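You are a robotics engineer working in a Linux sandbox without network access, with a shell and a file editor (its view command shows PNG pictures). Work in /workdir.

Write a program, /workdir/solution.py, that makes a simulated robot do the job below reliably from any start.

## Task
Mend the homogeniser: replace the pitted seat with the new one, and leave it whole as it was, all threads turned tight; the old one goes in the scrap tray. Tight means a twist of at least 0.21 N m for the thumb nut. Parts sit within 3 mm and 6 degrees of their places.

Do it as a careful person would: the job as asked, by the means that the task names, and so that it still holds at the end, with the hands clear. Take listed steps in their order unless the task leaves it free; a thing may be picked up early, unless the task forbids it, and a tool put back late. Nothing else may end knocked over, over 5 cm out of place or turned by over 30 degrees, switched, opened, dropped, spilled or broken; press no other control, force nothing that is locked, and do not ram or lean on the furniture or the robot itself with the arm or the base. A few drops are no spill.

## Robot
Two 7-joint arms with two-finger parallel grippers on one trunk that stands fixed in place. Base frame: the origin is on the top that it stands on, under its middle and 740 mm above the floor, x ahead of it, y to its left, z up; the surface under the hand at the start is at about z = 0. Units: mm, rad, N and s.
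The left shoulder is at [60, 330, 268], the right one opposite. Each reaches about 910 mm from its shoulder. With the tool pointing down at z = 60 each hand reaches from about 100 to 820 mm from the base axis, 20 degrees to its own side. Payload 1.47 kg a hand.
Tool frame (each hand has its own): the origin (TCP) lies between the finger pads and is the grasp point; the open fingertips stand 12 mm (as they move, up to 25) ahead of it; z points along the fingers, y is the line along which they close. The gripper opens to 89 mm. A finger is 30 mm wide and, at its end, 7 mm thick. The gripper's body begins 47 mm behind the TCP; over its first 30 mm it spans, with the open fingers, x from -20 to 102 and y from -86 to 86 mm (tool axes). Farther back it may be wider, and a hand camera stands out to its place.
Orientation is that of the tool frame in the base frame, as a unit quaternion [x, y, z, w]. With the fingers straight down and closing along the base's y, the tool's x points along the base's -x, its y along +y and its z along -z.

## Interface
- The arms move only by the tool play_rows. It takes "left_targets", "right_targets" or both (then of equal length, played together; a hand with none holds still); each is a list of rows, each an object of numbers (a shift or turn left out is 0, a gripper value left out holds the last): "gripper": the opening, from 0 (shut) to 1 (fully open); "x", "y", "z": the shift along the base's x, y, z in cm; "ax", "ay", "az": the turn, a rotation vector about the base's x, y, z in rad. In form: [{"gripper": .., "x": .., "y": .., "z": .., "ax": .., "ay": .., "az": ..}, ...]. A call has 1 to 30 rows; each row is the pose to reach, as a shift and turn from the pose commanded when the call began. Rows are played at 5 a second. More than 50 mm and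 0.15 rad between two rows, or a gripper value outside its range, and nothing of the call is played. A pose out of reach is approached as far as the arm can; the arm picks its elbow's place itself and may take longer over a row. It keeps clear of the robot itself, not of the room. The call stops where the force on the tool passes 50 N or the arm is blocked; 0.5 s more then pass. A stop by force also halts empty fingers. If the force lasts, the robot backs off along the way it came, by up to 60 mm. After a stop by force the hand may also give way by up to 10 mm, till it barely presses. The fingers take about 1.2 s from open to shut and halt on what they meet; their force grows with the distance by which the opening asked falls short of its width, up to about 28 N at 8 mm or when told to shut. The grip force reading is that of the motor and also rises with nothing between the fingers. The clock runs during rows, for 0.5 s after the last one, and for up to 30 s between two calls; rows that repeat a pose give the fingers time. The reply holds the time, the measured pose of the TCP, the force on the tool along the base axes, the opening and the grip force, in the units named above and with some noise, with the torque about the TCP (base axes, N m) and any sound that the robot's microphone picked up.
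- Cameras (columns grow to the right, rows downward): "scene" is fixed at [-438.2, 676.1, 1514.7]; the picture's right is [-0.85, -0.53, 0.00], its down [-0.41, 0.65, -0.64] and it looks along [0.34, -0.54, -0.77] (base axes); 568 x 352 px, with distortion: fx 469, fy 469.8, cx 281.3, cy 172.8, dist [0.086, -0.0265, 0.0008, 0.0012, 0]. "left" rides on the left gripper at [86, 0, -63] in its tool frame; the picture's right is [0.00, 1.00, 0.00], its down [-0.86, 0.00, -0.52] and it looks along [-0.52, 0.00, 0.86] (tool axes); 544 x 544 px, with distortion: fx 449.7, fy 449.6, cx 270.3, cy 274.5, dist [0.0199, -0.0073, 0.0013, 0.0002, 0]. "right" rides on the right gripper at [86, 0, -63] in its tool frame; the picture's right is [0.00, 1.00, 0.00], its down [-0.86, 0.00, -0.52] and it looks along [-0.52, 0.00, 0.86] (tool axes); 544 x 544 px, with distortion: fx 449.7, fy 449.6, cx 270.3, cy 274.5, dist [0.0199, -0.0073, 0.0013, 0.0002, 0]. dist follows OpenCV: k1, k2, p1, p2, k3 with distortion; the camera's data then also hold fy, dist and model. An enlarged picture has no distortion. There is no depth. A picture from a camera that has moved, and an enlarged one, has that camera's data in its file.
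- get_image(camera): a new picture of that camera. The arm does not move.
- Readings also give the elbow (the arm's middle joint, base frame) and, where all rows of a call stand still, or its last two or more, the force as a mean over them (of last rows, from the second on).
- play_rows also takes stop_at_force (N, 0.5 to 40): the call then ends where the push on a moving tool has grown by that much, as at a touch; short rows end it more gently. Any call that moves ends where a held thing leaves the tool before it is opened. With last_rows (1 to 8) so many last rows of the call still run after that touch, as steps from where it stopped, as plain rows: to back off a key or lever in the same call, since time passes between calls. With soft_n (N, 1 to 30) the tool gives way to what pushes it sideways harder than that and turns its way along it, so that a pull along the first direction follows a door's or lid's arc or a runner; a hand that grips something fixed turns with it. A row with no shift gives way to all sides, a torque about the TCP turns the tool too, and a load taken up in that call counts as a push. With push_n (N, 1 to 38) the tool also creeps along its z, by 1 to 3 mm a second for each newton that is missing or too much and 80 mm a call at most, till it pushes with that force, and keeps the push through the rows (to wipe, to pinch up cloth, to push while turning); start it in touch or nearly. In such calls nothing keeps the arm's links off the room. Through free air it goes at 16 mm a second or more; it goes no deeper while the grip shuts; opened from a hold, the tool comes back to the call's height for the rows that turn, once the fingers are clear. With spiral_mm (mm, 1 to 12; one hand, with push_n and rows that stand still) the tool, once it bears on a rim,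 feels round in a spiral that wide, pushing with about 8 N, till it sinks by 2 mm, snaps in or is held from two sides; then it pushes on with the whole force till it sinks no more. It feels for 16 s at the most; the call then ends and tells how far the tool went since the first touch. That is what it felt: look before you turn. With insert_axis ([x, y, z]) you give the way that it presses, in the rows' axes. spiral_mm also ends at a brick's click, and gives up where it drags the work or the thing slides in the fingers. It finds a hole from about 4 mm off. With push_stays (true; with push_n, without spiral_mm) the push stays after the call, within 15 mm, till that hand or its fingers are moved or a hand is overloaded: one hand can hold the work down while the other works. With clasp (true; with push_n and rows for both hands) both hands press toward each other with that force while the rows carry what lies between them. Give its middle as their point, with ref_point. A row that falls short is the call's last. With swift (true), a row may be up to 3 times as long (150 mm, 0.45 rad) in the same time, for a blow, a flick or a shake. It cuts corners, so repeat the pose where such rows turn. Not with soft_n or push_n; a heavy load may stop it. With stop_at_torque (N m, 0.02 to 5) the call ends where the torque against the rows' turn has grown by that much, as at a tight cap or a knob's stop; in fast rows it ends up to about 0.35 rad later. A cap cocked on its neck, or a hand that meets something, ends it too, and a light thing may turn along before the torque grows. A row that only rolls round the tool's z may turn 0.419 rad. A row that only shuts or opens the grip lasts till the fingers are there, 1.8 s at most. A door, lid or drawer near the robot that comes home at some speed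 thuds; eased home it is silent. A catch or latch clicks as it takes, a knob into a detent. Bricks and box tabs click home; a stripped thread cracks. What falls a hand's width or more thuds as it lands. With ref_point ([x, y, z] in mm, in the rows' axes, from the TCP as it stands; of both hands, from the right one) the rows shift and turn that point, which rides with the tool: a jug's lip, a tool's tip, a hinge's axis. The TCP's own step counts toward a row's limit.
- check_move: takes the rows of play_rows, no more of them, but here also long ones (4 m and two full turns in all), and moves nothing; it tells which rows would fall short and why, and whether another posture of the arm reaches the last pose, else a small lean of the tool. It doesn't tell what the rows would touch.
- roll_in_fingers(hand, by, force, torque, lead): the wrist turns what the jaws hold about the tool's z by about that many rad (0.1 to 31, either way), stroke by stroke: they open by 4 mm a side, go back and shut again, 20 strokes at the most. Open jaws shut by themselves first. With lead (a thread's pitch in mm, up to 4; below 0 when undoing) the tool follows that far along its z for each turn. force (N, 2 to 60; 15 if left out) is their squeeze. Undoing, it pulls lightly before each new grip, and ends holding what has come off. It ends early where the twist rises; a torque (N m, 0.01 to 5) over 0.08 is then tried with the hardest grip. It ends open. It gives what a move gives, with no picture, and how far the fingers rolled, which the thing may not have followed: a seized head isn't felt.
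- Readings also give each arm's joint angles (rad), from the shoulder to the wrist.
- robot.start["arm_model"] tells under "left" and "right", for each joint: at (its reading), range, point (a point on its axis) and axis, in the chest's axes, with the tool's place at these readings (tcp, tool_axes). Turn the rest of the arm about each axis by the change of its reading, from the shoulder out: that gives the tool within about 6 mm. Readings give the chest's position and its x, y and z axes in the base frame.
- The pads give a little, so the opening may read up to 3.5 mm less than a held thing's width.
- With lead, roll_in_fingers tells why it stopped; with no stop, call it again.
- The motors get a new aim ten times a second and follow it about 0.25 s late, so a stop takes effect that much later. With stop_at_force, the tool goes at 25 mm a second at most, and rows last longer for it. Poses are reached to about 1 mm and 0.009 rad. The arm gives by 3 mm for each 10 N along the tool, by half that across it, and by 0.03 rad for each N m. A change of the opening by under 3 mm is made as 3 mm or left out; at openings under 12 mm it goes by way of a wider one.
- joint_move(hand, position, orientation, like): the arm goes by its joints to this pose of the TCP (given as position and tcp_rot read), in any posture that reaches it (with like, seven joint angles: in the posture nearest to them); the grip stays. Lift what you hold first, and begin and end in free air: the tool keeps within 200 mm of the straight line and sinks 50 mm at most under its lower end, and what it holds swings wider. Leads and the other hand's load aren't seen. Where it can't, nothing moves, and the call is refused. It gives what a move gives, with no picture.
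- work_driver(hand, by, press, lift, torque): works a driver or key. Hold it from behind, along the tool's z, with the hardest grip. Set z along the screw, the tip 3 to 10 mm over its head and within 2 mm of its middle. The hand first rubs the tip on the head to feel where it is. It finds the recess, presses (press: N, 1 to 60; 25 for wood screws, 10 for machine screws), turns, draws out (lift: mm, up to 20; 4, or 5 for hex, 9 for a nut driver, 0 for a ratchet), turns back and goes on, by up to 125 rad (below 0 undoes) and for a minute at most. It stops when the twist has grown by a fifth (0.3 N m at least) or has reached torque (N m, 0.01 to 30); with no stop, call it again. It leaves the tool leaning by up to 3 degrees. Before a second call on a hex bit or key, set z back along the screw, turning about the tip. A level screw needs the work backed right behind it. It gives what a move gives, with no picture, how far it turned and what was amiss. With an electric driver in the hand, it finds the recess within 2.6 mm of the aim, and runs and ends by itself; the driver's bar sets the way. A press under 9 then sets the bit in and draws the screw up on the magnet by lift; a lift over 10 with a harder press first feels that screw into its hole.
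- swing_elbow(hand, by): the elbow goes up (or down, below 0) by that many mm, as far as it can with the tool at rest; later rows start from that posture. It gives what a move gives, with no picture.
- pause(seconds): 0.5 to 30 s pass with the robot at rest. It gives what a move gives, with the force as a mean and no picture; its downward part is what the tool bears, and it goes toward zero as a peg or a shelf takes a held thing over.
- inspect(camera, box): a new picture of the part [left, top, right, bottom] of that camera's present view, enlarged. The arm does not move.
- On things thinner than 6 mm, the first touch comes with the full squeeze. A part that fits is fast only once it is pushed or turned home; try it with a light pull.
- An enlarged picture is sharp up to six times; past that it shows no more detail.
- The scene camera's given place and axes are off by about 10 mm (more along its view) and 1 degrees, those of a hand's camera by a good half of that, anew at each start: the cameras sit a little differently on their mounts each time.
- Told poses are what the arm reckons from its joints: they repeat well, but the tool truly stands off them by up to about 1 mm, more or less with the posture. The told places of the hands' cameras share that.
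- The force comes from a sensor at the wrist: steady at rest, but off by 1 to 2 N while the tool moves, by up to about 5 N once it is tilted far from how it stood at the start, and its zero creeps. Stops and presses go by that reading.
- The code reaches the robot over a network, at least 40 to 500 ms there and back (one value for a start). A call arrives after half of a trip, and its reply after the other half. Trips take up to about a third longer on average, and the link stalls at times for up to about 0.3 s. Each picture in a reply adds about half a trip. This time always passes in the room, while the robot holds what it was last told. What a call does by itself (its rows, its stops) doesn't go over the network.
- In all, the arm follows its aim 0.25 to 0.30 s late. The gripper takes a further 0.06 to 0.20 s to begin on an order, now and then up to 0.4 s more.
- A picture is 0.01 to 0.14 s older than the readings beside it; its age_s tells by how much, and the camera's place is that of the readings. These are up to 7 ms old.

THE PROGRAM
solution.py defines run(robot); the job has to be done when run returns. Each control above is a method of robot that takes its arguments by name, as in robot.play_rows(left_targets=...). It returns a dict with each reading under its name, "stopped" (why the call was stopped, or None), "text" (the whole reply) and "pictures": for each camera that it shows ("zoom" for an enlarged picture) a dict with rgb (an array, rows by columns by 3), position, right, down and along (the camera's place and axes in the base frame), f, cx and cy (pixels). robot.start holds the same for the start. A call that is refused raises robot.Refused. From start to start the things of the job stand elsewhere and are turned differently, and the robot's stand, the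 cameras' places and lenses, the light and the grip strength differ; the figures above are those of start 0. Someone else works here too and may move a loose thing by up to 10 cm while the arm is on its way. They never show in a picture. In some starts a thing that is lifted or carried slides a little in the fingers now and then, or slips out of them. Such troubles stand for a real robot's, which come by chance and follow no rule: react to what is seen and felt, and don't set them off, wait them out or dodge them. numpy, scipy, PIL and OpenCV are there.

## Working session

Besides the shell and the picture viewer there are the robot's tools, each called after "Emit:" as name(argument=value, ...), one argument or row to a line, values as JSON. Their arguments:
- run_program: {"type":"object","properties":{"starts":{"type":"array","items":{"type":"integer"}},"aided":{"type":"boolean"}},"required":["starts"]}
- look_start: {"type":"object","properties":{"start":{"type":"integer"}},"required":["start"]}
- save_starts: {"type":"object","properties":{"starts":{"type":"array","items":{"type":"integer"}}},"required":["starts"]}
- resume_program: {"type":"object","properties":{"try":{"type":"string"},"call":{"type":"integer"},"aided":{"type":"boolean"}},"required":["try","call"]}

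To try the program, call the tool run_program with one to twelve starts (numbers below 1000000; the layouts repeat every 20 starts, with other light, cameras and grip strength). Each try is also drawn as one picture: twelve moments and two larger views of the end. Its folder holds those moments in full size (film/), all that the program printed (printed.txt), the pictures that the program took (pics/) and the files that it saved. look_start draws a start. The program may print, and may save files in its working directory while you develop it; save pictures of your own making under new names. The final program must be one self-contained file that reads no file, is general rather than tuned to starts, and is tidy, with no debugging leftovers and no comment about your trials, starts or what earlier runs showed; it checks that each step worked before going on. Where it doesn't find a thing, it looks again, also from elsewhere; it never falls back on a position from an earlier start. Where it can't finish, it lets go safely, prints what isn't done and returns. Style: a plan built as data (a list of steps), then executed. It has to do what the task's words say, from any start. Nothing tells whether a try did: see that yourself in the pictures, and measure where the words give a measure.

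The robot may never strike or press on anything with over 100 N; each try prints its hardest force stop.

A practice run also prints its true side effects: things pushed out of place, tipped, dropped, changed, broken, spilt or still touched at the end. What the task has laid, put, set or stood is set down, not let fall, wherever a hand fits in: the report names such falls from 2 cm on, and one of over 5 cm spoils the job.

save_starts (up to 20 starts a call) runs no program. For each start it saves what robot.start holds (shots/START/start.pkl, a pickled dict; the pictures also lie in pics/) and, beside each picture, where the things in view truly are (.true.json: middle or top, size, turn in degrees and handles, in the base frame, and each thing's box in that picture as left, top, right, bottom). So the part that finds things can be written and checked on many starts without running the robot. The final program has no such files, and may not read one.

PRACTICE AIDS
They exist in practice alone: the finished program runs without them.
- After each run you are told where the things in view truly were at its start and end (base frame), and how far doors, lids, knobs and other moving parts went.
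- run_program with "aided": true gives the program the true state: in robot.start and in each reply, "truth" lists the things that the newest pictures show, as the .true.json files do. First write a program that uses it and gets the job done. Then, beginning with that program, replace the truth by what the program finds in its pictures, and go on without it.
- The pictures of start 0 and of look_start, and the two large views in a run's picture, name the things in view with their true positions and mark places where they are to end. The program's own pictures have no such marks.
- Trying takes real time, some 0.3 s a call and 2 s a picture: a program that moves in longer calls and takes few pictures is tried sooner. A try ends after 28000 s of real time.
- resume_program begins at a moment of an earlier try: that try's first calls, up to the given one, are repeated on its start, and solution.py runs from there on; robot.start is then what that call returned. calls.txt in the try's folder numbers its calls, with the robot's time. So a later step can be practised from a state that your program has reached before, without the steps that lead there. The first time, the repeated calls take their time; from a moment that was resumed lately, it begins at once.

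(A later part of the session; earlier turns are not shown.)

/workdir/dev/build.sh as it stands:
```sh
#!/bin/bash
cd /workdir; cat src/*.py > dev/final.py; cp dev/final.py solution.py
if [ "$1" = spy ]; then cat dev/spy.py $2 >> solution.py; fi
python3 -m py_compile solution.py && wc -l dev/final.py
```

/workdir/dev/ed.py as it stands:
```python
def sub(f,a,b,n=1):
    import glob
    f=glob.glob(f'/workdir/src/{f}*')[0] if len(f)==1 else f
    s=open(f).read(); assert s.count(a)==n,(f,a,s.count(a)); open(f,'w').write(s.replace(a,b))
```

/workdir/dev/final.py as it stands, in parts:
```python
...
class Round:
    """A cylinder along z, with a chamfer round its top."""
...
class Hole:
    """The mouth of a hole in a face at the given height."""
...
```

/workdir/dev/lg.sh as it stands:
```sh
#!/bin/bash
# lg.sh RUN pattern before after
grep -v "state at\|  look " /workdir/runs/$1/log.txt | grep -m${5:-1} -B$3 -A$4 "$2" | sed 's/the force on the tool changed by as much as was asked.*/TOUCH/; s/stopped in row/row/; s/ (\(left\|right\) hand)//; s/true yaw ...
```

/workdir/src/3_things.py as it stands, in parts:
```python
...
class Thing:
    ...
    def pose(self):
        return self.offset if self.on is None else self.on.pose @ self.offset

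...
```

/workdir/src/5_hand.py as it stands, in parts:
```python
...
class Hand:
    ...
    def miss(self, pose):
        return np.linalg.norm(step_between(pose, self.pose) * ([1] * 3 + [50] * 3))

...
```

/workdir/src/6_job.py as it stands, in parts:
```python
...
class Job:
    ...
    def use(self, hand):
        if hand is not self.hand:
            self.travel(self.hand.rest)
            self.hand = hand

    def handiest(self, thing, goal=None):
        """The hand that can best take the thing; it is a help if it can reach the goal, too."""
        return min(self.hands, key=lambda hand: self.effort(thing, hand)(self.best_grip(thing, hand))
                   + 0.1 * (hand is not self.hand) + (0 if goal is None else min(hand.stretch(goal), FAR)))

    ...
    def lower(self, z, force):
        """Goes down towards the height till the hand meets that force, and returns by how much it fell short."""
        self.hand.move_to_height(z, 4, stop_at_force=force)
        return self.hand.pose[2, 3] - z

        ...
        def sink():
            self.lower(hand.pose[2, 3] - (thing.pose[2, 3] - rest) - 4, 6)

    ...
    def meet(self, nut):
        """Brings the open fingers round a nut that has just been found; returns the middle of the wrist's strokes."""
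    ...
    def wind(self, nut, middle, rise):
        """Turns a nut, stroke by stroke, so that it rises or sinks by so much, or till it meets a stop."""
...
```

```bash
cd /workdir; grep -h "out of reach" runs/01[5-8]*/log.txt | grep -v "CHECK\|PRINT" | head -3 | cut -c1-400; grep -h -o "it sank and bears.*" runs/018_start2/calls.txt | head -2; grep -n "left the tool" runs/01*/log.txt | cut -c1-300 | head; grep -h "see spring\|see plunger" runs/018*/log.txt | cut -c1-130 | tr -s ' '
```

```text
 404.8   #190 r play25 [132.1,130.6,247.5] h88 F[0.1,-0.2,-2.0] Tz0.0 g26.0 J[102,-1,-20,115,-1,66,-6]  ['right hand out of reach, approached as far as the arm can: row 17 (row 17: the arm would meet the other arm; short by 15.0 mm and 0.0 rad)']
 405.6   #191 r play8 [131.6,130.8,243.3] h88 F[0.2,-0.2,-2.1] Tz0.0 g26.0 J[102,-1,-20,116,-1,65,-7]  ['right hand out of reach, approached as far as the arm can: row 1 (row 1: the arm would meet the other arm; short by 19.0 mm and 0.0 rad)']
 406.5   #192 r play8 [131.7,130.9,243.4] h88 F[0.3,-0.1,-2.0] Tz-0.01 g26.0 J[102,-1,-20,116,-1,65,-7]  ['right hand out of reach, approached as far as the arm can: row 1 (row 1: the arm would meet the other arm; short by 23.0 mm and 0.0 rad)']
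runs/011_start2/log.txt:108:332.7 move r p=[289.2, -150.5, 110.8] e=[-115.16    0.23    0.28] F=[0.4, 0.5, 0.3] T=[-0.07, 0.06, -0.02] gap=20.3 gf=8.0 stopped in row 10 (right hand): the held thing left the tool 
 636.7 see plunger 0.83 (297.2,-114.6,41.3 y-75.1 t0.2) err [ 0.1 -0.5 -0.7] true yaw -73.0 tilt 0 
 639.1 see plunger 0.84 (297.2,-114.6,40.9 y-75.1 t0.2) err [ 0.3 -0.6 -1.1] true yaw -73.0 tilt 0 
 639.1 see spring 0.62 (297.6,-114.5,68.9 y-75.1 t0.2) err [ 0.6 -0.5 -1.1] true yaw -74.0 tilt 0 
 615.3 see plunger 0.85 (160.2,135.7,43.0 y60.1 t0.2) err [0.3 0.8 1. ] true yaw -120.0 tilt 0 
 617.9 see plunger 0.84 (160.2,135.6,43.0 y60.1 t0.3) err [0.3 0.9 1. ] true yaw -120.0 tilt 0 
 617.9 see spring 0.62 (160.7,135.5,71.1 y60.1 t0.3) err [0.8 0.6 1.1] true yaw -120.0 tilt 0 
 577.2 see plunger 0.82 (123.9,-30.1,43.6 y-91.5 t0.4) err [ 0.1 -2.1 1.6] true yaw -91.0 tilt 0 
 579.5 see plunger 0.85 (123.9,-28.8,43.2 y-91.5 t0.3) err [-0. -0.9 1.2] true yaw -91.0 tilt 0 
 579.5 see spring 0.53 (124.5,-28.9,71.0 y-91.5 t0.3) err [ 0.5 -1.9 1. ] true yaw -92.0 tilt 0 
 576.2 see plunger 0.71 (288.6,-150.0,41.5 y64.9 t0.4) err [-0.2 -1.2 -0.5] true yaw -114.0 tilt 0 
 578.2 see plunger 0.72 (288.7,-150.0,41.5 y64.9 t0.4) err [-0.2 -1.1 -0.5] true yaw -114.0 tilt 0 
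 578.2 see spring 0.57 (289.0,-150.3,69.4 y64.9 t0.4) err [ 0. -1.3 -0.6] true yaw -114.0 tilt 0 
 583.6 see plunger 0.72 (334.0,-243.6,40.2 y56.8 t0.4) err [ 0.1 -0.8 -1.8] true yaw -123.0 tilt 0 
 585.8 see plunger 0.75 (333.8,-243.8,40.0 y56.9 t0.4) err [ 0.1 -0.8 -2. ] true yaw -123.0 tilt 0 
 585.8 see spring 0.66 (334.2,-244.0,68.5 y56.9 t0.4) err [ 0.3 -1. -1.5] true yaw -123.0 tilt 0 
 691.3 see plunger 0.80 (255.9,-238.1,41.8 y87.2 t0.3) err [ 0.1 2. -0.2] true yaw -93.0 tilt 0 
 694.3 see plunger 0.84 (256.4,-237.6,40.9 y87.2 t0.3) err [ 0.5 2.3 -1.1] true yaw -93.0 tilt 0 
 694.3 see spring 0.57 (256.8,-237.7,69.4 y87.2 t0.3) err [ 0.8 2.2 -0.6] true yaw -93.0 tilt 0 
```

```bash
cd /workdir; cat dev/t12.py dev/t11.py; ls runs/018_start2 runs/011_start2; tail -30 runs/011_start2/printed.txt | cut -c1-250
```

```text
import sys; A=sys.argv[1:]; sys.argv=sys.argv[:1]
exec(open('dev/t11.py').read())
ims=[]
for a in A:
    r,i,n=a.split(':'); ims.append(diag(r,int(i),n))
sheet(ims,3)
# held / standing bias of each model, against truth (relative to the block's or a constant offset)
__name__='x'
exec(open('/workdir/dev/show.py').read())
import glob
NAMES = {'block': 'homogeniser block', 'guide': 'valve guide', 'plunger': 'valve plunger', 'spring': 'valve spring', 'first nut': 'thumb nut', 'second nut': 'thumb nut'}
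class FakeHand(Hand):
    def __init__(s,pose): s.pose=pose
def scene_of(e):
    S=Scene(); H=FakeHand(e['tool'])
    for t in S.things.values(): t.on=None; t.offset=None
    for n,(on,p) in e['belief'].items(): S.things[n].put(p)
    for n,(on,p) in e['belief'].items():
        if on: S.things[n].offset=inverse(H.pose if on=='HAND' else e['belief'][on][1])@p
    for n,(on,p) in e['belief'].items():
        if on: S.things[n].on=H if on=='HAND' else S.things[on]
    for t in S.things.values():
        if t.name not in e['belief']: t.on,t.offset=None,None
    return S
def true_of(e,thing,pose):
    L=e['truth'].get(NAMES.get(thing.name,thing.name))
    c=apply(pose,thing.middle); t=min(L,key=lambda t:np.linalg.norm(c-t['centre'])); return c-t['centre'],t
if len(sys.argv)>1 and sys.argv[1]=='bias':
  R={}
  for run in sorted(glob.glob(sys.argv[2])):
    L=load(run[5:])
    for i,e in enumerate(L):
        if e['tag'].startswith(('survey','calib')): continue
        S=scene_of(e); v=view_of(e)
        for n in dict.fromkeys(n for n,p,s in e['fits']):
            if n not in e['belief'] or (len(sys.argv)>3 and n not in sys.argv[3:]+['block','guide']): continue
            th=S.things[n]; sc=[]
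            old=S.recognise
            def rec(*a,**k): o=old(*a,**k); sc.append(o); return o
            S.recognise=rec; S.confirm(v,th); del S.recognise
            p,s=sc[0]
            if p is None: continue
            err,t=true_of(e,th,p)
            if np.linalg.norm(err)>9: continue
            k=(n.replace('first ','').replace('second ',''),'held' if isinstance(th.on,Hand) else 'fitted' if th.fitted else 'loose')
            R.setdefault(k,[]).append((s,*(err@e['tool'][:3,:3]*(1,1,-1))))
  for k in sorted(R):
    a=np.array(R[k]); print(f'{k[0]:12}{k[1]:7}',len(a),'score',np.percentile(a[:,0],[0,10,50]),'err',a[:,1:].mean(0),'sd',a[:,1:].std(0))
def diag(run,i,n,half=60,sc=4):
    e=load(run)[i]; S=scene_of(e); v=view_of(e); th=S.things[n]; got=[]
    old=S.recognise
    def rec(*a,**k): o=old(*a,**k); got.append(o); return o
    S.recognise=rec; S.confirm(v,th); p,s=got[0]
    others=[Placed(sh,o.pose) for o in S.known() if o is not th for sh in o.shapes]
    P,N,W=v.outline(th.shapes,p); k=v.shows(P,others); px=v.project(P[k]); m,c=v.nearest_edges(px,N[k],1.5); b=np.minimum(c/.5,1)*(abs(m)<1)
    im=cv2.resize(v.rgb.astype(np.uint8),None,fx=sc,fy=sc,interpolation=cv2.INTER_CUBIC); im=(255*(im/255)**0.6).astype(np.uint8)
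    for q,bb in zip((px+.5)*sc-.5,b): cv2.circle(im,(int(q[0]*4),int(q[1]*4)),5,(int(255*(1-bb)),int(255*bb),0),-1,cv2.LINE_AA,2)
    c=np.clip(v.project(apply(p,th.middle)),half,544-half).astype(int); im=im[(c[1]-half)*sc:(c[1]+half)*sc,(c[0]-half)*sc:(c[0]+half)*sc].copy()
    cv2.putText(im,f"{run[4:]} {i} {n} {s:.2f} vis {W[k].sum()/W.sum():.2f}",(4,14),0,0.5,(255,255,0),1); return im
runs/011_start2:
calls.txt
film
film.png
log.pkl
log.txt
pics
printed.txt
solution.py

runs/018_start2:
calls.txt
film
film.png
log.pkl
log.txt
pics
printed.txt
solution.py
states.pkl
```

```bash
cd /workdir; sed -n 100,116p runs/011_start2/log.txt | cut -c1-260; for r in 018_start17 018_start2 018_start9; do grep -B4 "see spring" runs/$r/log.txt | grep "look" ; done
```

```text
304.9 move r p=[288.7, -149.6, 117.8] e=[-114.75    0.12   -0.19] F=[0.2, 0.4, 0.3] T=[-0.06, 0.03, -0.01] gap=44.9 gf=0.1  
306.4 grip r p=[288.7, -149.6, 117.8] e=[-114.75    0.12   -0.19] F=[0.4, 0.3, 0.5] T=[-0.06, 0.04, -0.01] gap=26.1 gf=28.3  
309.5 move r p=[288.6, -149.9, 165.1] e=[-114.75    0.12   -0.19] F=[0.3, 0.4, -2.0] T=[-0.05, 0.04, -0.01] gap=26.1 gf=27.9  
315.5 move r p=[279.7, 40.5, 26.7] e=[-114.81    0.03   -0.25] F=[0.4, 0.6, -1.7] T=[-0.05, 0.03, -0.01] gap=26.1 gf=27.8 stopped in row 8 (right hand): the force on the tool changed 
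316.7 grip r p=[279.7, 40.5, 26.7] e=[-114.81    0.03   -0.25] F=[0.3, 0.3, 0.3] T=[-0.04, 0.05, -0.01] gap=48.8 gf=0.2  
326.2 move r p=[288.9, -150.4, 79.9] e=[-115.16   -0.03    0.25] F=[0.5, 0.4, 0.5] T=[-0.06, 0.07, -0.01] gap=55.0 gf=0.0  
328.2 move r p=[289.0, -150.0, 65.4] e=[-115.16   -0.03    0.25] F=[0.2, 0.2, 0.5] T=[-0.02, 0.04, -0.01] gap=55.0 gf=0.1  
330.2 grip r p=[288.7, -150.0, 65.5] e=[-115.16   -0.06    0.1 ] F=[-0.2, 0.6, 0.9] T=[0.07, -0.06, 0.01] gap=37.8 gf=27.9  
332.7 move r p=[289.2, -150.5, 110.8] e=[-115.16    0.23    0.28] F=[0.4, 0.5, 0.3] T=[-0.07, 0.06, -0.02] gap=20.3 gf=8.0 stopped in row 10 (right hand): the held thing left the tool 
    valve guide [289.0, -150.0, 44.0] -115.0 0 [30.0, 58.0] [106.0, 38.0, 28.0]
    valve plunger [289.0, -150.0, 77.0] -117.0 0 [42.0, 112.0] [26.0, 26.0, 70.0]
    valve spring [289.0, -150.0, 82.0] -118.0 0 [70.0, 94.0] [21.0, 21.0, 24.0]
339.3 move r p=[180.5, 90.2, 45.0] e=[-114.91    0.22   -0.13] F=[0.4, 0.7, 1.0] T=[-0.05, 0.04, -0.01] gap=19.5 gf=28.0 stopped in row 10 (right hand): the force on the tool change 
340.7 grip r p=[180.5, 90.2, 44.9] e=[-114.91    0.22   -0.13] F=[0.4, 0.4, 0.4] T=[-0.05, 0.06, -0.01] gap=55.0 gf=0.1  
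    valve guide [229.0, -31.0, 44.0] -121.0 0 [30.0, 58.0] [106.0, 38.0, 28.0]
    valve plunger [229.0, -31.0, 77.0] -122.0 0 [42.0, 112.0] [26.0, 26.0, 70.0]
    valve spring [177.0, 78.0, 12.0] -88.0 0 [0.0, 24.0] [21.0, 21.0, 24.0]
 579.5   look 37
 578.2   look 37
 694.3   look 37
```

View /workdir/runs/011_start2/film.png

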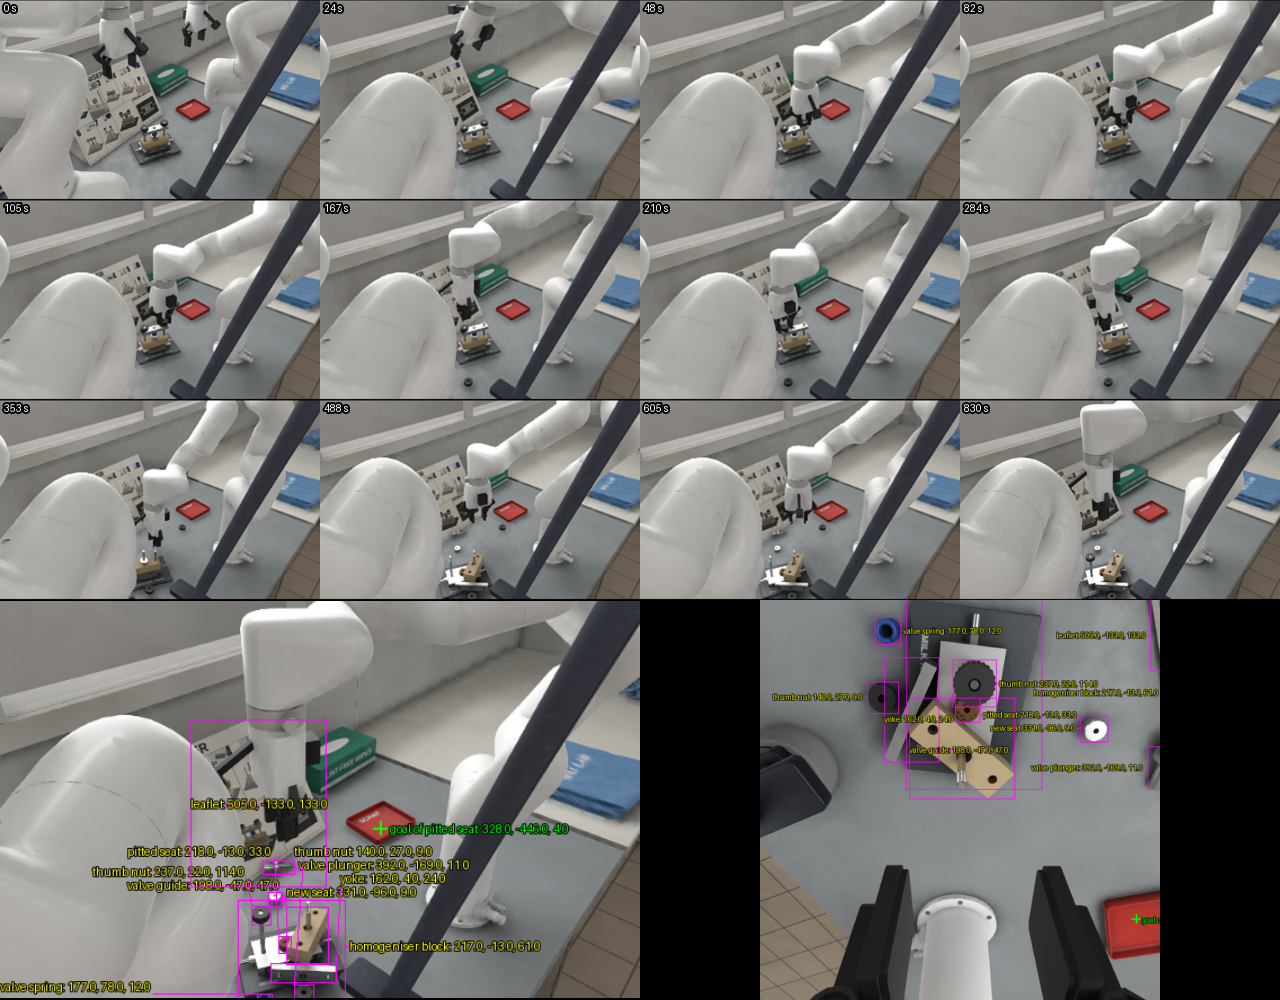

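```bash
cd /workdir; dev/build.sh; python3 dev/t12.py 018_start17:37:spring 018_start2:37:spring 018_start9:37:spring 018_start1:37:spring 018_start3:37:spring 018_start15:37:spring 2>&1 | tail -3; grep -B4 "see spring" runs/018_start{1,3,15}/log.txt | grep look
```

```text
1266 dev/final.py
runs/018_start1/log.txt- 639.1   look 37
runs/018_start3/log.txt- 585.8   look 37
runs/018_start15/log.txt- 617.9   look 37
```

View /workdir/pics/a.png

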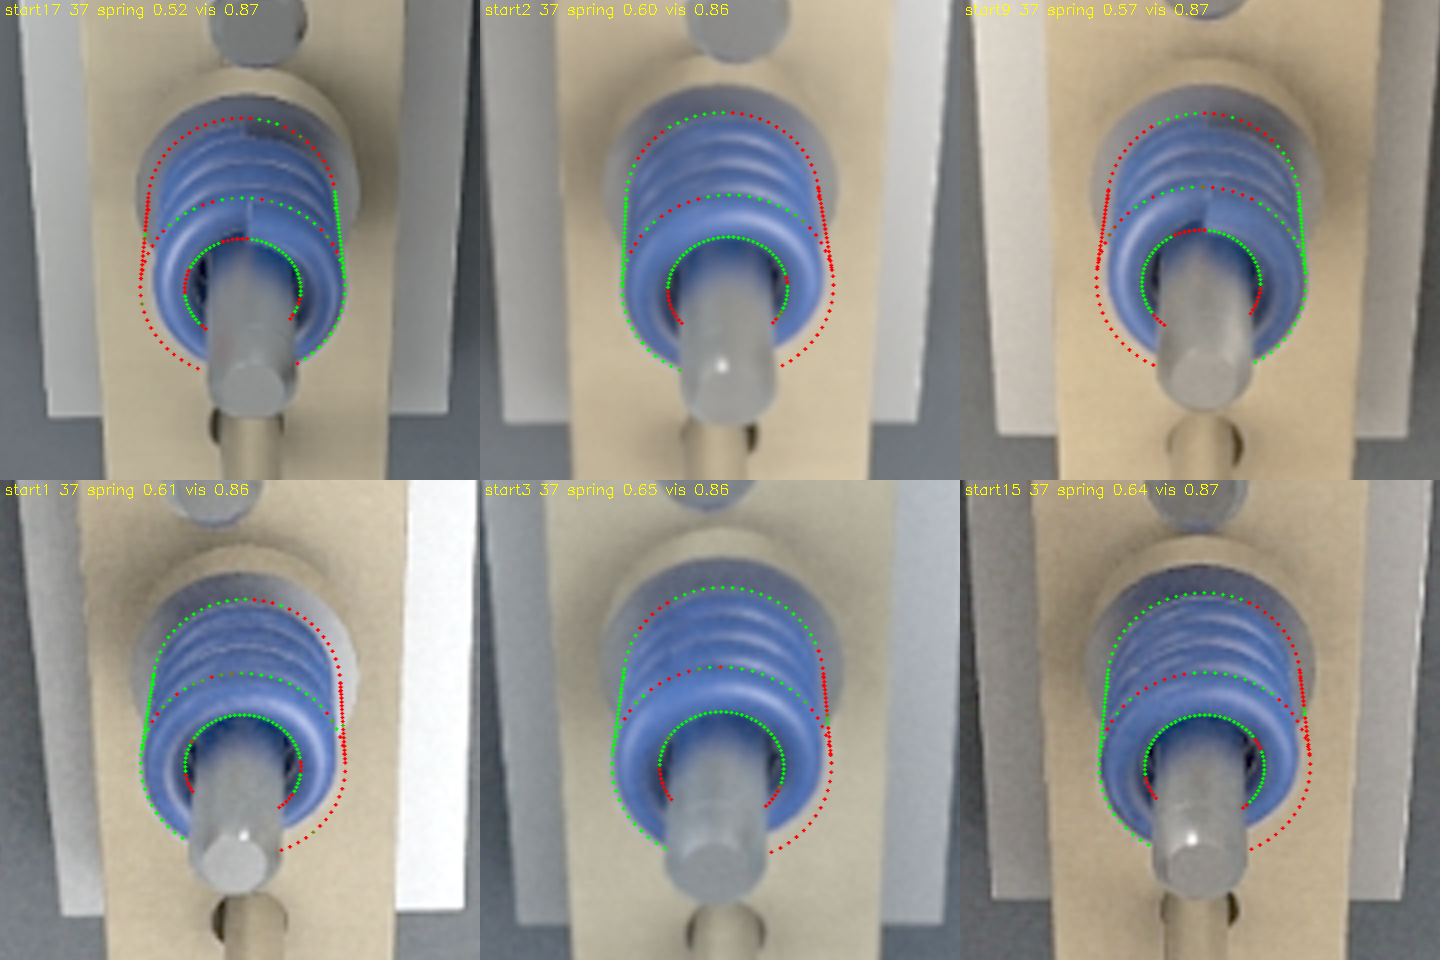

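```bash
cd /workdir; cat > /tmp/p.py <<'E'
import sys; sys.path.insert(0,'dev')
from ed import sub
sub('3','Round(10.6, 2, 22), Hole(6, 22)','Round(10, 2, 22), Hole(6, 22)')
sub('5','''            short = self.miss(self.aim) > 4
            if short:
                self.aim = self.pose
''','''            short = self.miss(self.aim) > 4 and "out of reach" in reply["text"]
            if self.miss(self.aim) > 4:
                self.aim = self.pose
''')
sub('6','''        def sink():
            self.lower(hand.pose[2, 3] - (thing.pose[2, 3] - rest) - 4, 6)
''','''        def sink(force):
            self.lower(hand.pose[2, 3] - (thing.pose[2, 3] - rest) - 4, force)
''')
sub('6','''            for way_down in (sink, hand.feel) * 3:
''','''            for way_down in (lambda: sink(6), lambda: sink(11), hand.feel) * 2:
''')
sub('6','''        """Turns a nut, stroke by stroke, so that it rises or sinks by so much, or till it meets a stop."""''',
'''        """Turns a nut, stroke by stroke, so that it rises or sinks by so much; tells whether it met a stop."""''')
sub('6','''if rise < 0 else {})):
                return
''','''if rise < 0 else {})):
                return True
        return False
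''')
sub('6','''        nut = self.things[name]
        self.use(self.handiest(nut))
        for _ in range(5):
''','''        nut, stopped = self.things[name], False
        self.use(self.handiest(nut))
        for _ in range(5):
''')
sub('6','''            if proud < 0.7:
                return
            self.wind(nut, self.meet(nut), 0.2 - proud)
''','''            if proud < (2.5 if stopped else 0.7):
                return
            stopped = self.wind(nut, self.meet(nut), 0.2 - proud)
''')
E
python3 /tmp/p.py; dev/build.sh; python3 dev/t11.py bias 'runs/018_*' spring plunger 2>&1 | tail; sed -i 's/Round(10, 2, 22), Hole(6, 22)/Round(9.9, 2.5, 22.5), Hole(6, 22.5)/' src/3_things.py; dev/build.sh; python3 dev/t11.py bias 'runs/018_*' spring 2>&1 | grep spring
```

```text
1267 dev/final.py
block       loose   175 score [0.63 0.79 0.86] err [-0.45 -0.15 -0.5 ] sd [0.73 0.37 0.  ]
guide       fitted  24 score [0.9  0.93 0.96] err [-0.35 -0.15 -0.88] sd [0.84 0.28 0.4 ]
guide       held    12 score [0.93 0.94 0.96] err [-1.02  0.13 -0.9 ] sd [0.67 0.35 0.32]
guide       loose   12 score [0.78 0.81 0.89] err [-0.35  0.08 -0.  ] sd [0.53 0.53 0.  ]
plunger     fitted  12 score [0.7  0.71 0.82] err [-0.34  0.09 -0.27] sd [1.25 0.27 1.16]
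spring      fitted  6 score [0.68 0.68 0.76] err [-0.29  0.04 -0.05] sd [1.35 0.32 1.18]
1267 dev/final.py
spring      fitted  6 score [0.69 0.69 0.73] err [-0.29  0.01  0.09] sd [1.35 0.31 1.24]
```

```bash
cd /workdir; sed -i 's/Round(9.9, 2.5, 22.5), Hole(6, 22.5)/Round(10, 2, 22), Hole(6, 22)/' src/3_things.py; sed -i 's/lambda: sink(11)/lambda: sink(8)/' src/6_job.py; dev/build.sh spy; grep -l "left the tool" runs/*/*.txt; grep -n -B3 -A3 "left the tool" runs/01[02]_start1/log.txt runs/010_start2/log.txt runs/009*/log.txt | cut -c1-240 | head -40
```

```text
1267 dev/final.py
runs/007_start6/printed.txt
runs/008_start6/printed.txt
runs/011_start2/log.txtgrep: runs/009*/log.txt: No such file or directory
```

Emit:
run_program(
  starts=[20,24,27,28,31,33,38,39],
  aided=true,
)

```text
start 20: the program ran to its end; ended at 650 s after 373 calls; force stops 0; side effects: none; picture: runs/019_start20/film.png
truly, at the start (base frame, mm): homogeniser block middle [173.0, -30.0, 61.0], turned -128.0 degrees; new seat middle [293.0, 216.0, 13.0], turned -95.0 degrees; valve guide middle [173.0, -30.0, 44.0], turned -128.0 degrees; valve plunger middle [173.0, -30.0, 77.0], turned -128.0 degrees; yoke middle [173.0, -30.0, 100.0], turned -128.0 degrees; thumb nut middle [198.0, 1.0, 114.0], turned -128.0 degrees; thumb nut middle [148.0, -62.0, 114.0], turned -128.0 degrees; leaflet middle [481.0, -296.0, 133.0], turned -94.0 degrees; scrap tray middle [295.0, -658.0, 9.0], turned -81.0 degrees; wipes pack middle [585.0, -670.0, 38.0], turned -90.0 degrees; spares tray middle [301.0, 215.0, 9.0], turned -95.0 degrees
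truly, at the end (base frame, mm): homogeniser block middle [173.0, -30.0, 61.0], turned -128.0 degrees; new seat middle [293.0, 216.0, 13.0], turned -95.0 degrees; valve guide middle [280.0, -199.0, 14.0], turned -128.0 degrees; valve plunger middle [280.0, -199.0, 43.0], turned -128.0 degrees; valve spring middle [280.0, -199.0, 48.0], turned -128.0 degrees; yoke middle [360.0, 0.0, 6.0], turned -129.0 degrees; thumb nut middle [279.0, -100.0, 9.0], turned 90.0 degrees; thumb nut middle [100.0, 81.0, 9.0], turned -161.0 degrees; pitted seat middle [175.0, -31.0, 38.0], turned -112.0 degrees; scrap top [295.0, -658.0, 4.0], turned -81.0 degrees; scrap tray middle [295.0, -658.0, 9.0], turned -81.0 degrees; wipes pack middle [585.0, -670.0, 38.0], turned -90.0 degrees
466 scrap pitted seat: the pitted seat slipped out of the fingers
515 scrap pitted seat: the pitted seat is nowhere to be seen
558 scrap pitted seat: the pitted seat is nowhere to be seen
602 scrap pitted seat: the pitted seat is nowhere to be seen
645 scrap pitted seat: the pitted seat is nowhere to be seen
650 Not done: scrap pitted seat; fit new seat; fit guide; fit plunger; fit spring; fit yoke; fit second nut; fit first nut; run_down first nut; run_down second nut; tighten second nut; tighten first nut; tighten second nut; inspect yoke first nut second nut

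start 24: the program ran to its end; ended at 1052 s after 614 calls; force stops 0; side effects: none; picture: runs/019_start24/film.png
truly, at the start (base frame, mm): homogeniser block middle [326.0, -195.0, 61.0], turned -59.0 degrees; valve guide middle [326.0, -195.0, 44.0], turned -59.0 degrees; valve plunger middle [326.0, -195.0, 77.0], turned -59.0 degrees; valve spring middle [326.0, -195.0, 82.0], turned -59.0 degrees; yoke middle [326.0, -195.0, 100.0], turned -59.0 degrees; thumb nut middle [305.0, -161.0, 114.0], turned -59.0 degrees; thumb nut middle [347.0, -230.0, 114.0], turned -59.0 degrees; scrap top [376.0, -442.0, 4.0], turned -55.0 degrees; scrap tray middle [376.0, -442.0, 9.0], turned -55.0 degrees; leaflet middle [552.0, 26.0, 133.0], turned -86.0 degrees; wipes pack middle [635.0, -520.0, 38.0], turned -90.0 degrees
truly, at the end (base frame, mm): homogeniser block middle [326.0, -196.0, 61.0], turned -59.0 degrees; new seat middle [326.0, -196.0, 33.0], turned -150.0 degrees; valve guide middle [326.0, -195.0, 44.0], turned -59.0 degrees; valve plunger middle [327.0, -195.0, 77.0], turned -59.0 degrees; valve spring middle [327.0, -195.0, 82.0], turned -60.0 degrees; yoke middle [326.0, -196.0, 100.0], turned -60.0 degrees; thumb nut middle [305.0, -162.0, 115.0], turned 65.0 degrees; thumb nut middle [347.0, -230.0, 114.0], turned 144.0 degrees; pitted seat middle [378.0, -443.0, 13.0], turned -25.0 degrees; scrap top [376.0, -442.0, 4.0], turned -55.0 degrees; scrap tray middle [376.0, -442.0, 9.0], turned -55.0 degrees
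1052 The homogeniser is mended.

start 27: the program ran to its end; ended at 1004 s after 614 calls; force stops 0; side effects: none; picture: runs/019_start27/film.png
truly, at the start (base frame, mm): homogeniser block middle [336.0, -179.0, 61.0], turned -136.0 degrees; valve guide middle [336.0, -179.0, 44.0], turned -136.0 degrees; valve plunger middle [337.0, -179.0, 77.0], turned -136.0 degrees; valve spring middle [337.0, -179.0, 82.0], turned -136.0 degrees; yoke middle [337.0, -179.0, 100.0], turned -136.0 degrees; thumb nut middle [365.0, -151.0, 114.0], turned -136.0 degrees; thumb nut middle [308.0, -207.0, 114.0], turned -136.0 degrees; scrap top [347.0, -598.0, 4.0], turned -123.0 degrees; leaflet middle [598.0, -262.0, 133.0], turned -89.0 degrees; spares tray middle [381.0, 221.0, 9.0], turned -91.0 degrees; scrap tray middle [347.0, -598.0, 9.0], turned -123.0 degrees
truly, at the end (base frame, mm): homogeniser block middle [336.0, -179.0, 61.0], turned -136.0 degrees; new seat middle [336.0, -179.0, 33.0], turned 165.0 degrees; valve guide middle [336.0, -178.0, 44.0], turned -136.0 degrees; valve plunger middle [336.0, -178.0, 77.0], turned -136.0 degrees; valve spring middle [336.0, -178.0, 82.0], turned -136.0 degrees; yoke middle [336.0, -179.0, 100.0], turned -136.0 degrees; thumb nut middle [365.0, -151.0, 114.0], turned 116.0 degrees; thumb nut middle [307.0, -207.0, 115.0], turned -142.0 degrees; pitted seat middle [348.0, -600.0, 13.0], turned 147.0 degrees; scrap top [347.0, -599.0, 4.0], turned -123.0 degrees; scrap tray middle [347.0, -599.0, 9.0], turned -123.0 degrees
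638 fit first nut: the fingers missed the first nut
1004 The homogeniser is mended.

start 28: the program ran to its end; ended at 1194 s after 598 calls; force stops 0; side effects: none; picture: runs/019_start28/film.png
truly, at the start (base frame, mm): homogeniser block middle [324.0, 252.0, 61.0], turned -95.0 degrees; new seat middle [372.0, 560.0, 13.0], turned -92.0 degrees; valve guide middle [324.0, 252.0, 44.0], turned -95.0 degrees; valve plunger middle [324.0, 252.0, 77.0], turned -95.0 degrees; valve spring middle [325.0, 252.0, 82.0], turned -95.0 degrees; yoke middle [325.0, 252.0, 100.0], turned -95.0 degrees; thumb nut middle [328.0, 292.0, 114.0], turned -95.0 degrees; thumb nut middle [321.0, 212.0, 114.0], turned -95.0 degrees; leaflet middle [555.0, 217.0, 133.0], turned -87.0 degrees; spares tray middle [380.0, 559.0, 9.0], turned -92.0 degrees; glove pack middle [635.0, 620.0, 38.0], turned -90.0 degrees
truly, at the end (base frame, mm): homogeniser block middle [324.0, 252.0, 61.0], turned -95.0 degrees; valve guide middle [325.0, 251.0, 44.0], turned -95.0 degrees; valve plunger middle [325.0, 251.0, 77.0], turned -95.0 degrees; valve spring middle [326.0, 251.0, 82.0], turned -95.0 degrees; yoke middle [325.0, 252.0, 100.0], turned -95.0 degrees; thumb nut middle [328.0, 292.0, 114.0], turned 108.0 degrees; thumb nut middle [321.0, 212.0, 114.0], turned -113.0 degrees; pitted seat middle [319.0, -265.0, 13.0], turned -174.0 degrees; scrap top [318.0, -264.0, 4.0], turned -84.0 degrees; spares tray middle [380.0, 559.0, 9.0], turned -92.0 degrees; folded blue t-shirt middle [149.0, -712.0, 29.0], turned -89.0 degrees; folded blue t-shirt middle [156.0, -709.0, 9.0], turned -91.0 degrees
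1194 The homogeniser is mended.

start 31: the program ran to its end; ended at 972 s after 583 calls; force stops 0; side effects: none; picture: runs/019_start31/film.png
truly, at the start (base frame, mm): homogeniser block middle [193.0, 137.0, 61.0], turned -127.0 degrees; new seat middle [366.0, 316.0, 13.0], turned -83.0 degrees; valve guide middle [193.0, 137.0, 44.0], turned -127.0 degrees; valve plunger middle [193.0, 137.0, 77.0], turned -127.0 degrees; valve spring middle [193.0, 137.0, 82.0], turned -127.0 degrees; yoke middle [194.0, 137.0, 100.0], turned -127.0 degrees; thumb nut middle [217.0, 169.0, 114.0], turned -127.0 degrees; thumb nut middle [169.0, 105.0, 114.0], turned -127.0 degrees; scrap top [387.0, -439.0, 4.0], turned -91.0 degrees; spares tray middle [374.0, 317.0, 9.0], turned -83.0 degrees; leaflet middle [591.0, -160.0, 133.0], turned -84.0 degrees; glove pack middle [635.0, 420.0, 38.0], turned -90.0 degrees
truly, at the end (base frame, mm): homogeniser block middle [193.0, 136.0, 61.0], turned -127.0 degrees; new seat middle [193.0, 136.0, 33.0], turned 143.0 degrees; valve guide middle [194.0, 137.0, 44.0], turned -127.0 degrees; valve plunger middle [194.0, 137.0, 77.0], turned -127.0 degrees; valve spring middle [194.0, 136.0, 82.0], turned -127.0 degrees; yoke middle [193.0, 137.0, 100.0], turned -127.0 degrees; thumb nut middle [217.0, 168.0, 114.0], turned -129.0 degrees; thumb nut middle [169.0, 104.0, 114.0], turned 0.0 degrees; pitted seat middle [388.0, -440.0, 13.0], turned 149.0 degrees; scrap top [387.0, -439.0, 4.0], turned -91.0 degrees; scrap tray middle [387.0, -439.0, 9.0], turned -91.0 degrees
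639 fit first nut: the fingers missed the first nut
972 The homogeniser is mended.

start 33: the program ran to its end; ended at 132 s after 141 calls; force stops 0; side effects: none; picture: runs/019_start33/film.png
truly, at the start (base frame, mm): homogeniser block middle [167.0, 138.0, 61.0], turned -136.0 degrees; new seat middle [373.0, 344.0, 13.0], turned -84.0 degrees; valve guide middle [167.0, 138.0, 44.0], turned -136.0 degrees; valve plunger middle [167.0, 138.0, 77.0], turned -136.0 degrees; valve spring middle [167.0, 138.0, 82.0], turned -136.0 degrees; yoke middle [167.0, 138.0, 100.0], turned -136.0 degrees; thumb nut middle [196.0, 166.0, 114.0], turned -136.0 degrees; thumb nut middle [138.0, 110.0, 114.0], turned -136.0 degrees; leaflet middle [552.0, -123.0, 133.0], turned -81.0 degrees; spares tray middle [381.0, 345.0, 9.0], turned -84.0 degrees; glove pack middle [635.0, 420.0, 38.0], turned -90.0 degrees
truly, at the end (base frame, mm): homogeniser block middle [167.0, 138.0, 61.0], turned -136.0 degrees; new seat middle [373.0, 344.0, 13.0], turned -84.0 degrees; valve guide middle [167.0, 138.0, 44.0], turned -136.0 degrees; valve plunger middle [167.0, 138.0, 77.0], turned -136.0 degrees; valve spring middle [167.0, 138.0, 82.0], turned -136.0 degrees; yoke middle [167.0, 138.0, 100.0], turned -136.0 degrees; thumb nut middle [196.0, 166.0, 114.0], turned -136.0 degrees; thumb nut middle [138.0, 110.0, 114.0], turned -136.0 degrees; scrap top [314.0, -440.0, 4.0], turned -104.0 degrees; scrap tray middle [314.0, -440.0, 9.0], turned -104.0 degrees
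96 calibrate right: the right hand has no way to [167. 138. 200.]
102 calibrate right: the right hand has no way to [167. 138. 200.]
107 calibrate right: the right hand has no way to [167. 138. 200.]
112 calibrate right: the right hand has no way to [167. 138. 200.]
118 calibrate right: the right hand has no way to [167. 138. 200.]
132 Not done: calibrate right; unscrew first nut; unscrew second nut; take_off yoke; take_off guide; scrap pitted seat; fit new seat; fit guide; fit plunger; fit spring; fit yoke; fit second nut; fit first nut; run_down first nut; run_down second nut; tighten second nut; tighten first nut; tighten second nut; inspect yoke first nut second nut

start 38: the program ran to its end; ended at 1029 s after 624 calls; force stops 0; side effects: none; picture: runs/019_start38/film.png
truly, at the start (base frame, mm): homogeniser block middle [296.0, 233.0, 61.0], turned -102.0 degrees; new seat middle [313.0, 528.0, 13.0], turned -87.0 degrees; valve guide middle [296.0, 233.0, 44.0], turned -102.0 degrees; valve plunger middle [297.0, 233.0, 77.0], turned -102.0 degrees; yoke middle [297.0, 233.0, 100.0], turned -102.0 degrees; thumb nut middle [305.0, 272.0, 114.0], turned -102.0 degrees; thumb nut middle [288.0, 193.0, 114.0], turned -102.0 degrees; scrap top [323.0, -277.0, 4.0], turned -96.0 degrees; leaflet middle [540.0, 52.0, 133.0], turned -80.0 degrees; spares tray middle [321.0, 528.0, 9.0], turned -87.0 degrees; glove pack middle [585.0, 570.0, 38.0], turned -90.0 degrees
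truly, at the end (base frame, mm): homogeniser block middle [296.0, 233.0, 61.0], turned -102.0 degrees; valve guide middle [297.0, 232.0, 44.0], turned -102.0 degrees; valve plunger middle [297.0, 232.0, 77.0], turned -102.0 degrees; yoke middle [297.0, 233.0, 100.0], turned -102.0 degrees; thumb nut middle [304.0, 272.0, 115.0], turned -138.0 degrees; thumb nut middle [288.0, 193.0, 114.0], turned -46.0 degrees; pitted seat middle [325.0, -275.0, 13.0], turned -156.0 degrees; scrap top [323.0, -277.0, 4.0], turned -96.0 degrees; spares tray middle [321.0, 528.0, 9.0], turned -87.0 degrees; glove pack middle [585.0, 570.0, 38.0], turned -90.0 degrees
1029 The homogeniser is mended.

start 39: the program ran to its end; ended at 954 s after 598 calls; force stops 0; side effects: none; picture: runs/019_start39/film.png
truly, at the start (base frame, mm): homogeniser block middle [157.0, 72.0, 61.0], turned -126.0 degrees; new seat middle [300.0, 306.0, 13.0], turned -93.0 degrees; valve guide middle [157.0, 72.0, 44.0], turned -126.0 degrees; valve plunger middle [157.0, 73.0, 77.0], turned -126.0 degrees; valve spring middle [157.0, 72.0, 82.0], turned -127.0 degrees; yoke middle [157.0, 73.0, 100.0], turned -126.0 degrees; thumb nut middle [181.0, 105.0, 114.0], turned -126.0 degrees; thumb nut middle [133.0, 40.0, 114.0], turned -126.0 degrees; scrap top [323.0, -457.0, 4.0], turned -73.0 degrees; leaflet middle [545.0, -1.0, 133.0], turned -91.0 degrees; scrap tray middle [323.0, -457.0, 9.0], turned -73.0 degrees; spares tray middle [308.0, 305.0, 9.0], turned -93.0 degrees
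truly, at the end (base frame, mm): homogeniser block middle [157.0, 72.0, 61.0], turned -126.0 degrees; valve guide middle [157.0, 72.0, 44.0], turned -126.0 degrees; valve plunger middle [157.0, 72.0, 77.0], turned -126.0 degrees; valve spring middle [157.0, 72.0, 82.0], turned -126.0 degrees; yoke middle [157.0, 73.0, 100.0], turned -126.0 degrees; thumb nut middle [180.0, 104.0, 114.0], turned -34.0 degrees; thumb nut middle [133.0, 40.0, 114.0], turned -3.0 degrees; pitted seat middle [324.0, -458.0, 13.0], turned 167.0 degrees; scrap top [323.0, -457.0, 4.0], turned -73.0 degrees; scrap tray middle [323.0, -457.0, 9.0], turned -73.0 degrees; wipes pack middle [585.0, -570.0, 38.0], turned -90.0 degrees
954 The homogeniser is mended.
```

```bash
cd /workdir; W=210 dev/lg.sh 019_start20 "PRINT" 9 22; echo; W=210 dev/lg.sh 019_start27 "PRINT" 7 3;  W=210 dev/lg.sh 019_start31 "PRINT" 7 2; echo; W=250 dev/lg.sh 019_start33 "PRINT" 20 0 | cut -c1-200 | tail -22 | awk 'NR<8 || NR>19'
```

```text
 447.4 #257 r play30 [309.8,-381.1,268.0] h31 F[0.3,-0.1,-0.3] Tz0.0 g41.5 J[30,-54,-29,146,-23,84,-17] 
 452.4 #258 r play22 [172.9,-30.6,189.7] h51 F[0.2,0.0,-0.4] Tz0.0 g41.5 J[61,-28,8,149,4,58,15] 
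 452.4 see block 0.82 (172.8,-30.9,0.0 y51.3 t0.0) err [-0.2 -0.9 -0.5] ty -128.0 tilt 0 
 452.4 see pitted seat 0.78 (172.7,-30.8,23.5 y51.3 t0.0) err [-0.3 -0.8 -0.5] ty -128.0 tilt 0 
 453.9 #261 r play1 [173.3,-31.0,189.8] h51 F[0.4,-0.1,-0.3] Tz0.0 g41.5 J[61,-28,8,149,4,58,14] 
 454.9 #262 r play2 [172.3,-31.1,155.9] h51 F[0.2,0.1,0.2] Tz0.0 g41.5 J[61,-25,8,153,4,51,14] 
 460.8 #263 r play26 [172.4,-31.3,55.7] h51 F[0.1,0.0,0.0] Tz0.0 g41.5 J[59,-8,11,160,3,28,16] 
 462.2 #264 r play1 [172.4,-31.3,55.8] h51 F[0.2,-0.2,0.2] Tz0.01 g24.0 J[59,-8,11,160,3,28,16] 
 465.6 #265 r play22 [173.0,-31.5,120.9] h51 F[0.3,-0.1,-0.5] Tz-0.01 g0.0 J[62,-20,7,156,4,44,15] row 14: the held thing left the tool; the commanded pose is now th 
 465.6 PRINT scrap pitted seat: the pitted seat slipped out of the fingers
 465.6 STEP free_hand cpu 24
 467.3 #266 r play1 [173.0,-31.4,121.3] h51 F[0.2,0.1,-0.2] Tz-0.01 g40.1 J[62,-20,8,156,4,44,15] 
 469.1 #267 r play6 [172.6,-31.4,190.8] h51 F[0.2,-0.1,-0.6] Tz-0.01 g40.1 J[62,-28,7,150,4,58,15] 
 469.1 STEP scrap pitted seat cpu 24
 476.0 #269 r play30 [313.6,-462.8,248.3] h-3 F[0.2,-0.1,0.0] Tz0.0 g40.1 J[16,-47,-34,145,-25,78,0] 
 480.9 #270 r play21 [294.1,-659.4,185.2] h-82 F[0.4,0.3,0.4] Tz0.0 g40.1 J[1,-16,-53,134,-15,56,39] 
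 480.9 see scrap tray 0.96 (294.1,-658.2,0.0 y-81.7 t0.0) err [-0.9 -0.2 -0.5] ty -81.0 tilt 0 
 488.1 #273 r play30 [308.6,-371.3,248.1] h34 F[0.4,0.2,0.0] Tz0.0 g42.7 J[30,-54,-29,150,-23,81,-19] 
 492.9 #274 r play21 [173.1,-31.1,190.3] h51 F[0.3,0.0,-0.3] Tz-0.01 g42.7 J[62,-28,7,149,4,58,15] 
 492.9 see block 0.82 (173.1,-30.5,0.0 y51.2 t0.0) err [ 0.1 -0.5 -0.5] ty -128.0 tilt 0 
 492.9 see pitted seat 0.32 (173.2,-30.6,25.6 y51.2 t0.0) err [-1.8 0.4 -3.4] ty -112.0 tilt 35 
 492.9 see pitted seat 0.07 (185.8,-42.0,29.6 y51.2 t0.0) err [ 10.8 -11. 0.6] ty -112.0 tilt 35 
 497.6 #277 r play16 [200.2,-31.6,299.9] h0 F[1.0,-0.8,-0.9] Tz0.05 g88.8 J[43,-42,29,142,-5,66,69] 
 497.6 see pitted seat 0.05 (157.5,-24.6,29.6 y51.2 t0.0) err [-17.5 6.4 0.6] ty -112.0 tilt 35 
 501.1 #280 r play10 [200.1,118.5,420.6] h0 F[1.4,-0.5,-0.7] Tz0.04 g88.8 J[34,-6,48,95,-20,86,82] 
 501.1 see pitted seat 0.01 (176.4,-50.5,29.6 y51.2 t0.0) err [ 1.4 -19.5 0.6] ty -112.0 tilt 35 
 505.5 #283 r play16 [200.5,-181.1,419.7] h0 F[1.1,-0.5,-0.6] Tz0.03 g88.8 J[46,-63,11,135,-10,92,51] 
 505.5 see pitted seat 0.03 (259.8,-232.1,28.0 y51.2 t0.0) err [ 84.8 -201.1 -1. ] ty -112.0 tilt 35 
 508.0 #286 r play6 [301.2,-130.1,420.2] h-0 F[1.0,-0.5,-0.5] Tz0.03 g88.8 J[42,-45,7,129,-14,78,49] 
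 508.0 see pitted seat 0.13 (168.3,-18.1,29.6 y51.2 t0.0) err [-6.7 12.9 0.6] ty -112.0 tilt 35 
 512.9 #289 r play18 [330.5,-470.9,420.2] h0 F[0.9,-0.6,-0.7] Tz0.03 g88.8 J[36,-69,-30,130,-35,88,10] 
 514.8 #290 r swin0 [330.4,-470.7,420.3] h-0 F[0.9,-0.5,-0.5] Tz0.03 g88.8 J[-28,-49,-6,132,9,75,-33] ['right: row 1']

 627.7 STEP fit first nut cpu 29
 630.8 #358 r play8 [399.3,-280.5,130.0] h53 F[-0.1,-0.3,0.2] Tz-0.01 g46.6 J[14,-16,-6,151,-2,45,-43] 
 630.8 see first nut 0.88 (400.1,-280.6,-0.0 y53.0 t0.0) err [ 0.1 -0.6 -0.5] ty -39.0 tilt 0 
 632.2 #361 r play1 [399.9,-281.0,129.9] h53 F[0.0,-0.3,0.0] Tz0.0 g46.6 J[14,-16,-6,151,-2,45,-43] 
 633.8 #362 r play4 [400.3,-280.8,52.6] h53 F[-0.3,0.0,-0.1] Tz0.0 g46.6 J[15,-3,-7,155,-1,29,-44] 
 635.9 #363 r play7 [399.8,-280.7,27.3] h53 F[-0.1,-0.3,0.0] Tz0.0 g46.6 J[15,2,-6,155,1,23,-45] 
 637.6 #364 r play1 [399.9,-280.7,27.5] h53 F[-0.1,-0.3,0.0] Tz-0.01 g0.0 J[15,2,-6,155,1,23,-45] 
 637.6 PRINT fit first nut: the fingers missed the first nut
 637.6 STEP free_hand cpu 29
 639.1 #365 r play1 [399.9,-280.6,27.5] h53 F[0.0,-0.3,0.0] Tz-0.01 g40.0 J[15,2,-6,155,1,23,-45] 
 642.6 #366 r play14 [399.5,-280.9,190.5] h53 F[-0.1,-0.2,-0.1] Tz-0.01 g40.0 J[14,-22,-5,145,-2,57,-43] 
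 628.9 STEP fit first nut cpu 28
 632.3 #362 r play9 [260.4,21.0,129.8] h47 F[-0.1,-0.7,-0.5] Tz0.0 g46.7 J[10,-6,50,139,6,46,8] 
 632.3 see first nut 0.87 (259.8,20.7,-0.0 y46.6 t0.0) err [-0.2 -0.3 -0.5] ty -115.0 tilt 0 
 633.8 #365 r play1 [260.5,21.0,130.0] h47 F[0.1,-0.7,-0.6] Tz0.0 g46.7 J[11,-6,50,139,7,45,8] 
 635.3 #366 r play4 [259.8,20.7,51.6] h47 F[0.0,-0.6,-0.7] Tz0.0 g46.7 J[12,10,47,142,-14,32,24] 
 637.4 #367 r play7 [259.7,20.6,27.5] h47 F[-0.1,-0.8,-0.6] Tz-0.01 g46.7 J[13,16,45,142,-23,29,30] 
 639.1 #368 r play1 [259.7,20.6,27.5] h47 F[-0.1,-0.7,-0.6] Tz-0.01 g0.0 J[13,16,45,142,-23,29,30] 
 639.1 PRINT fit first nut: the fingers missed the first nut
 639.1 STEP free_hand cpu 28
 640.7 #369 r play1 [259.7,20.6,27.5] h47 F[-0.1,-0.8,-0.5] Tz0.0 g40.0 J[13,16,45,142,-23,29,30] 

 85.2 #36 l play28 [330.1,619.8,400.2] h-0 F[-0.3,-0.1,0.3] Tz0.0 g89.0 J[35,-36,-55,102,-29,99,-20] 
 86.7 #37 l swin0 [330.4,619.9,399.7] h0 F[0.2,-0.2,-0.1] Tz0.01 g89.0 J[-1,-19,-37,103,-11,92,-36] ['left: row 1']
 93.5 #39 r play30 [249.2,-27.2,280.8] h59 F[0.2,-0.1,-0.2] Tz0.0 g89.0 J[31,-26,23,131,10,74,-10] 
 96.2 #40 r play10 [166.6,138.0,240.1] h77 F[0.2,-0.2,-0.4] Tz0.0 g89.0 J[39,2,39,113,-2,66,1] 
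 96.2 see block 0.74 (170.2,144.7,9.9 y43.4 t0.5) err [2.9 7.1 9.4] ty -136.0 tilt 0 
 96.2 CHECK right hand would fall short: row 16, 17 (row 16: the arm would meet the other arm; short by 23.0 mm and 0.0 rad; no clear posture reaches the last pose from here; it does with the tool tur
 96.2 CHECK right hand would fall short: row 16, 17 (row 16: the arm would meet the other arm; short by 23.0 mm and 0.0 rad; no clear posture reaches the last pose from here; it does with the tool tur
 96.2 CHECK right hand would fall short: row 20, 21 (row 20: the arm would meet the other arm; short by 23.0 mm and 0.0 rad; no clear posture reaches the last pose from here; it does with the tool tur
 96.2 PRINT calibrate right: the right hand has no way to [167. 138. 200.]
```

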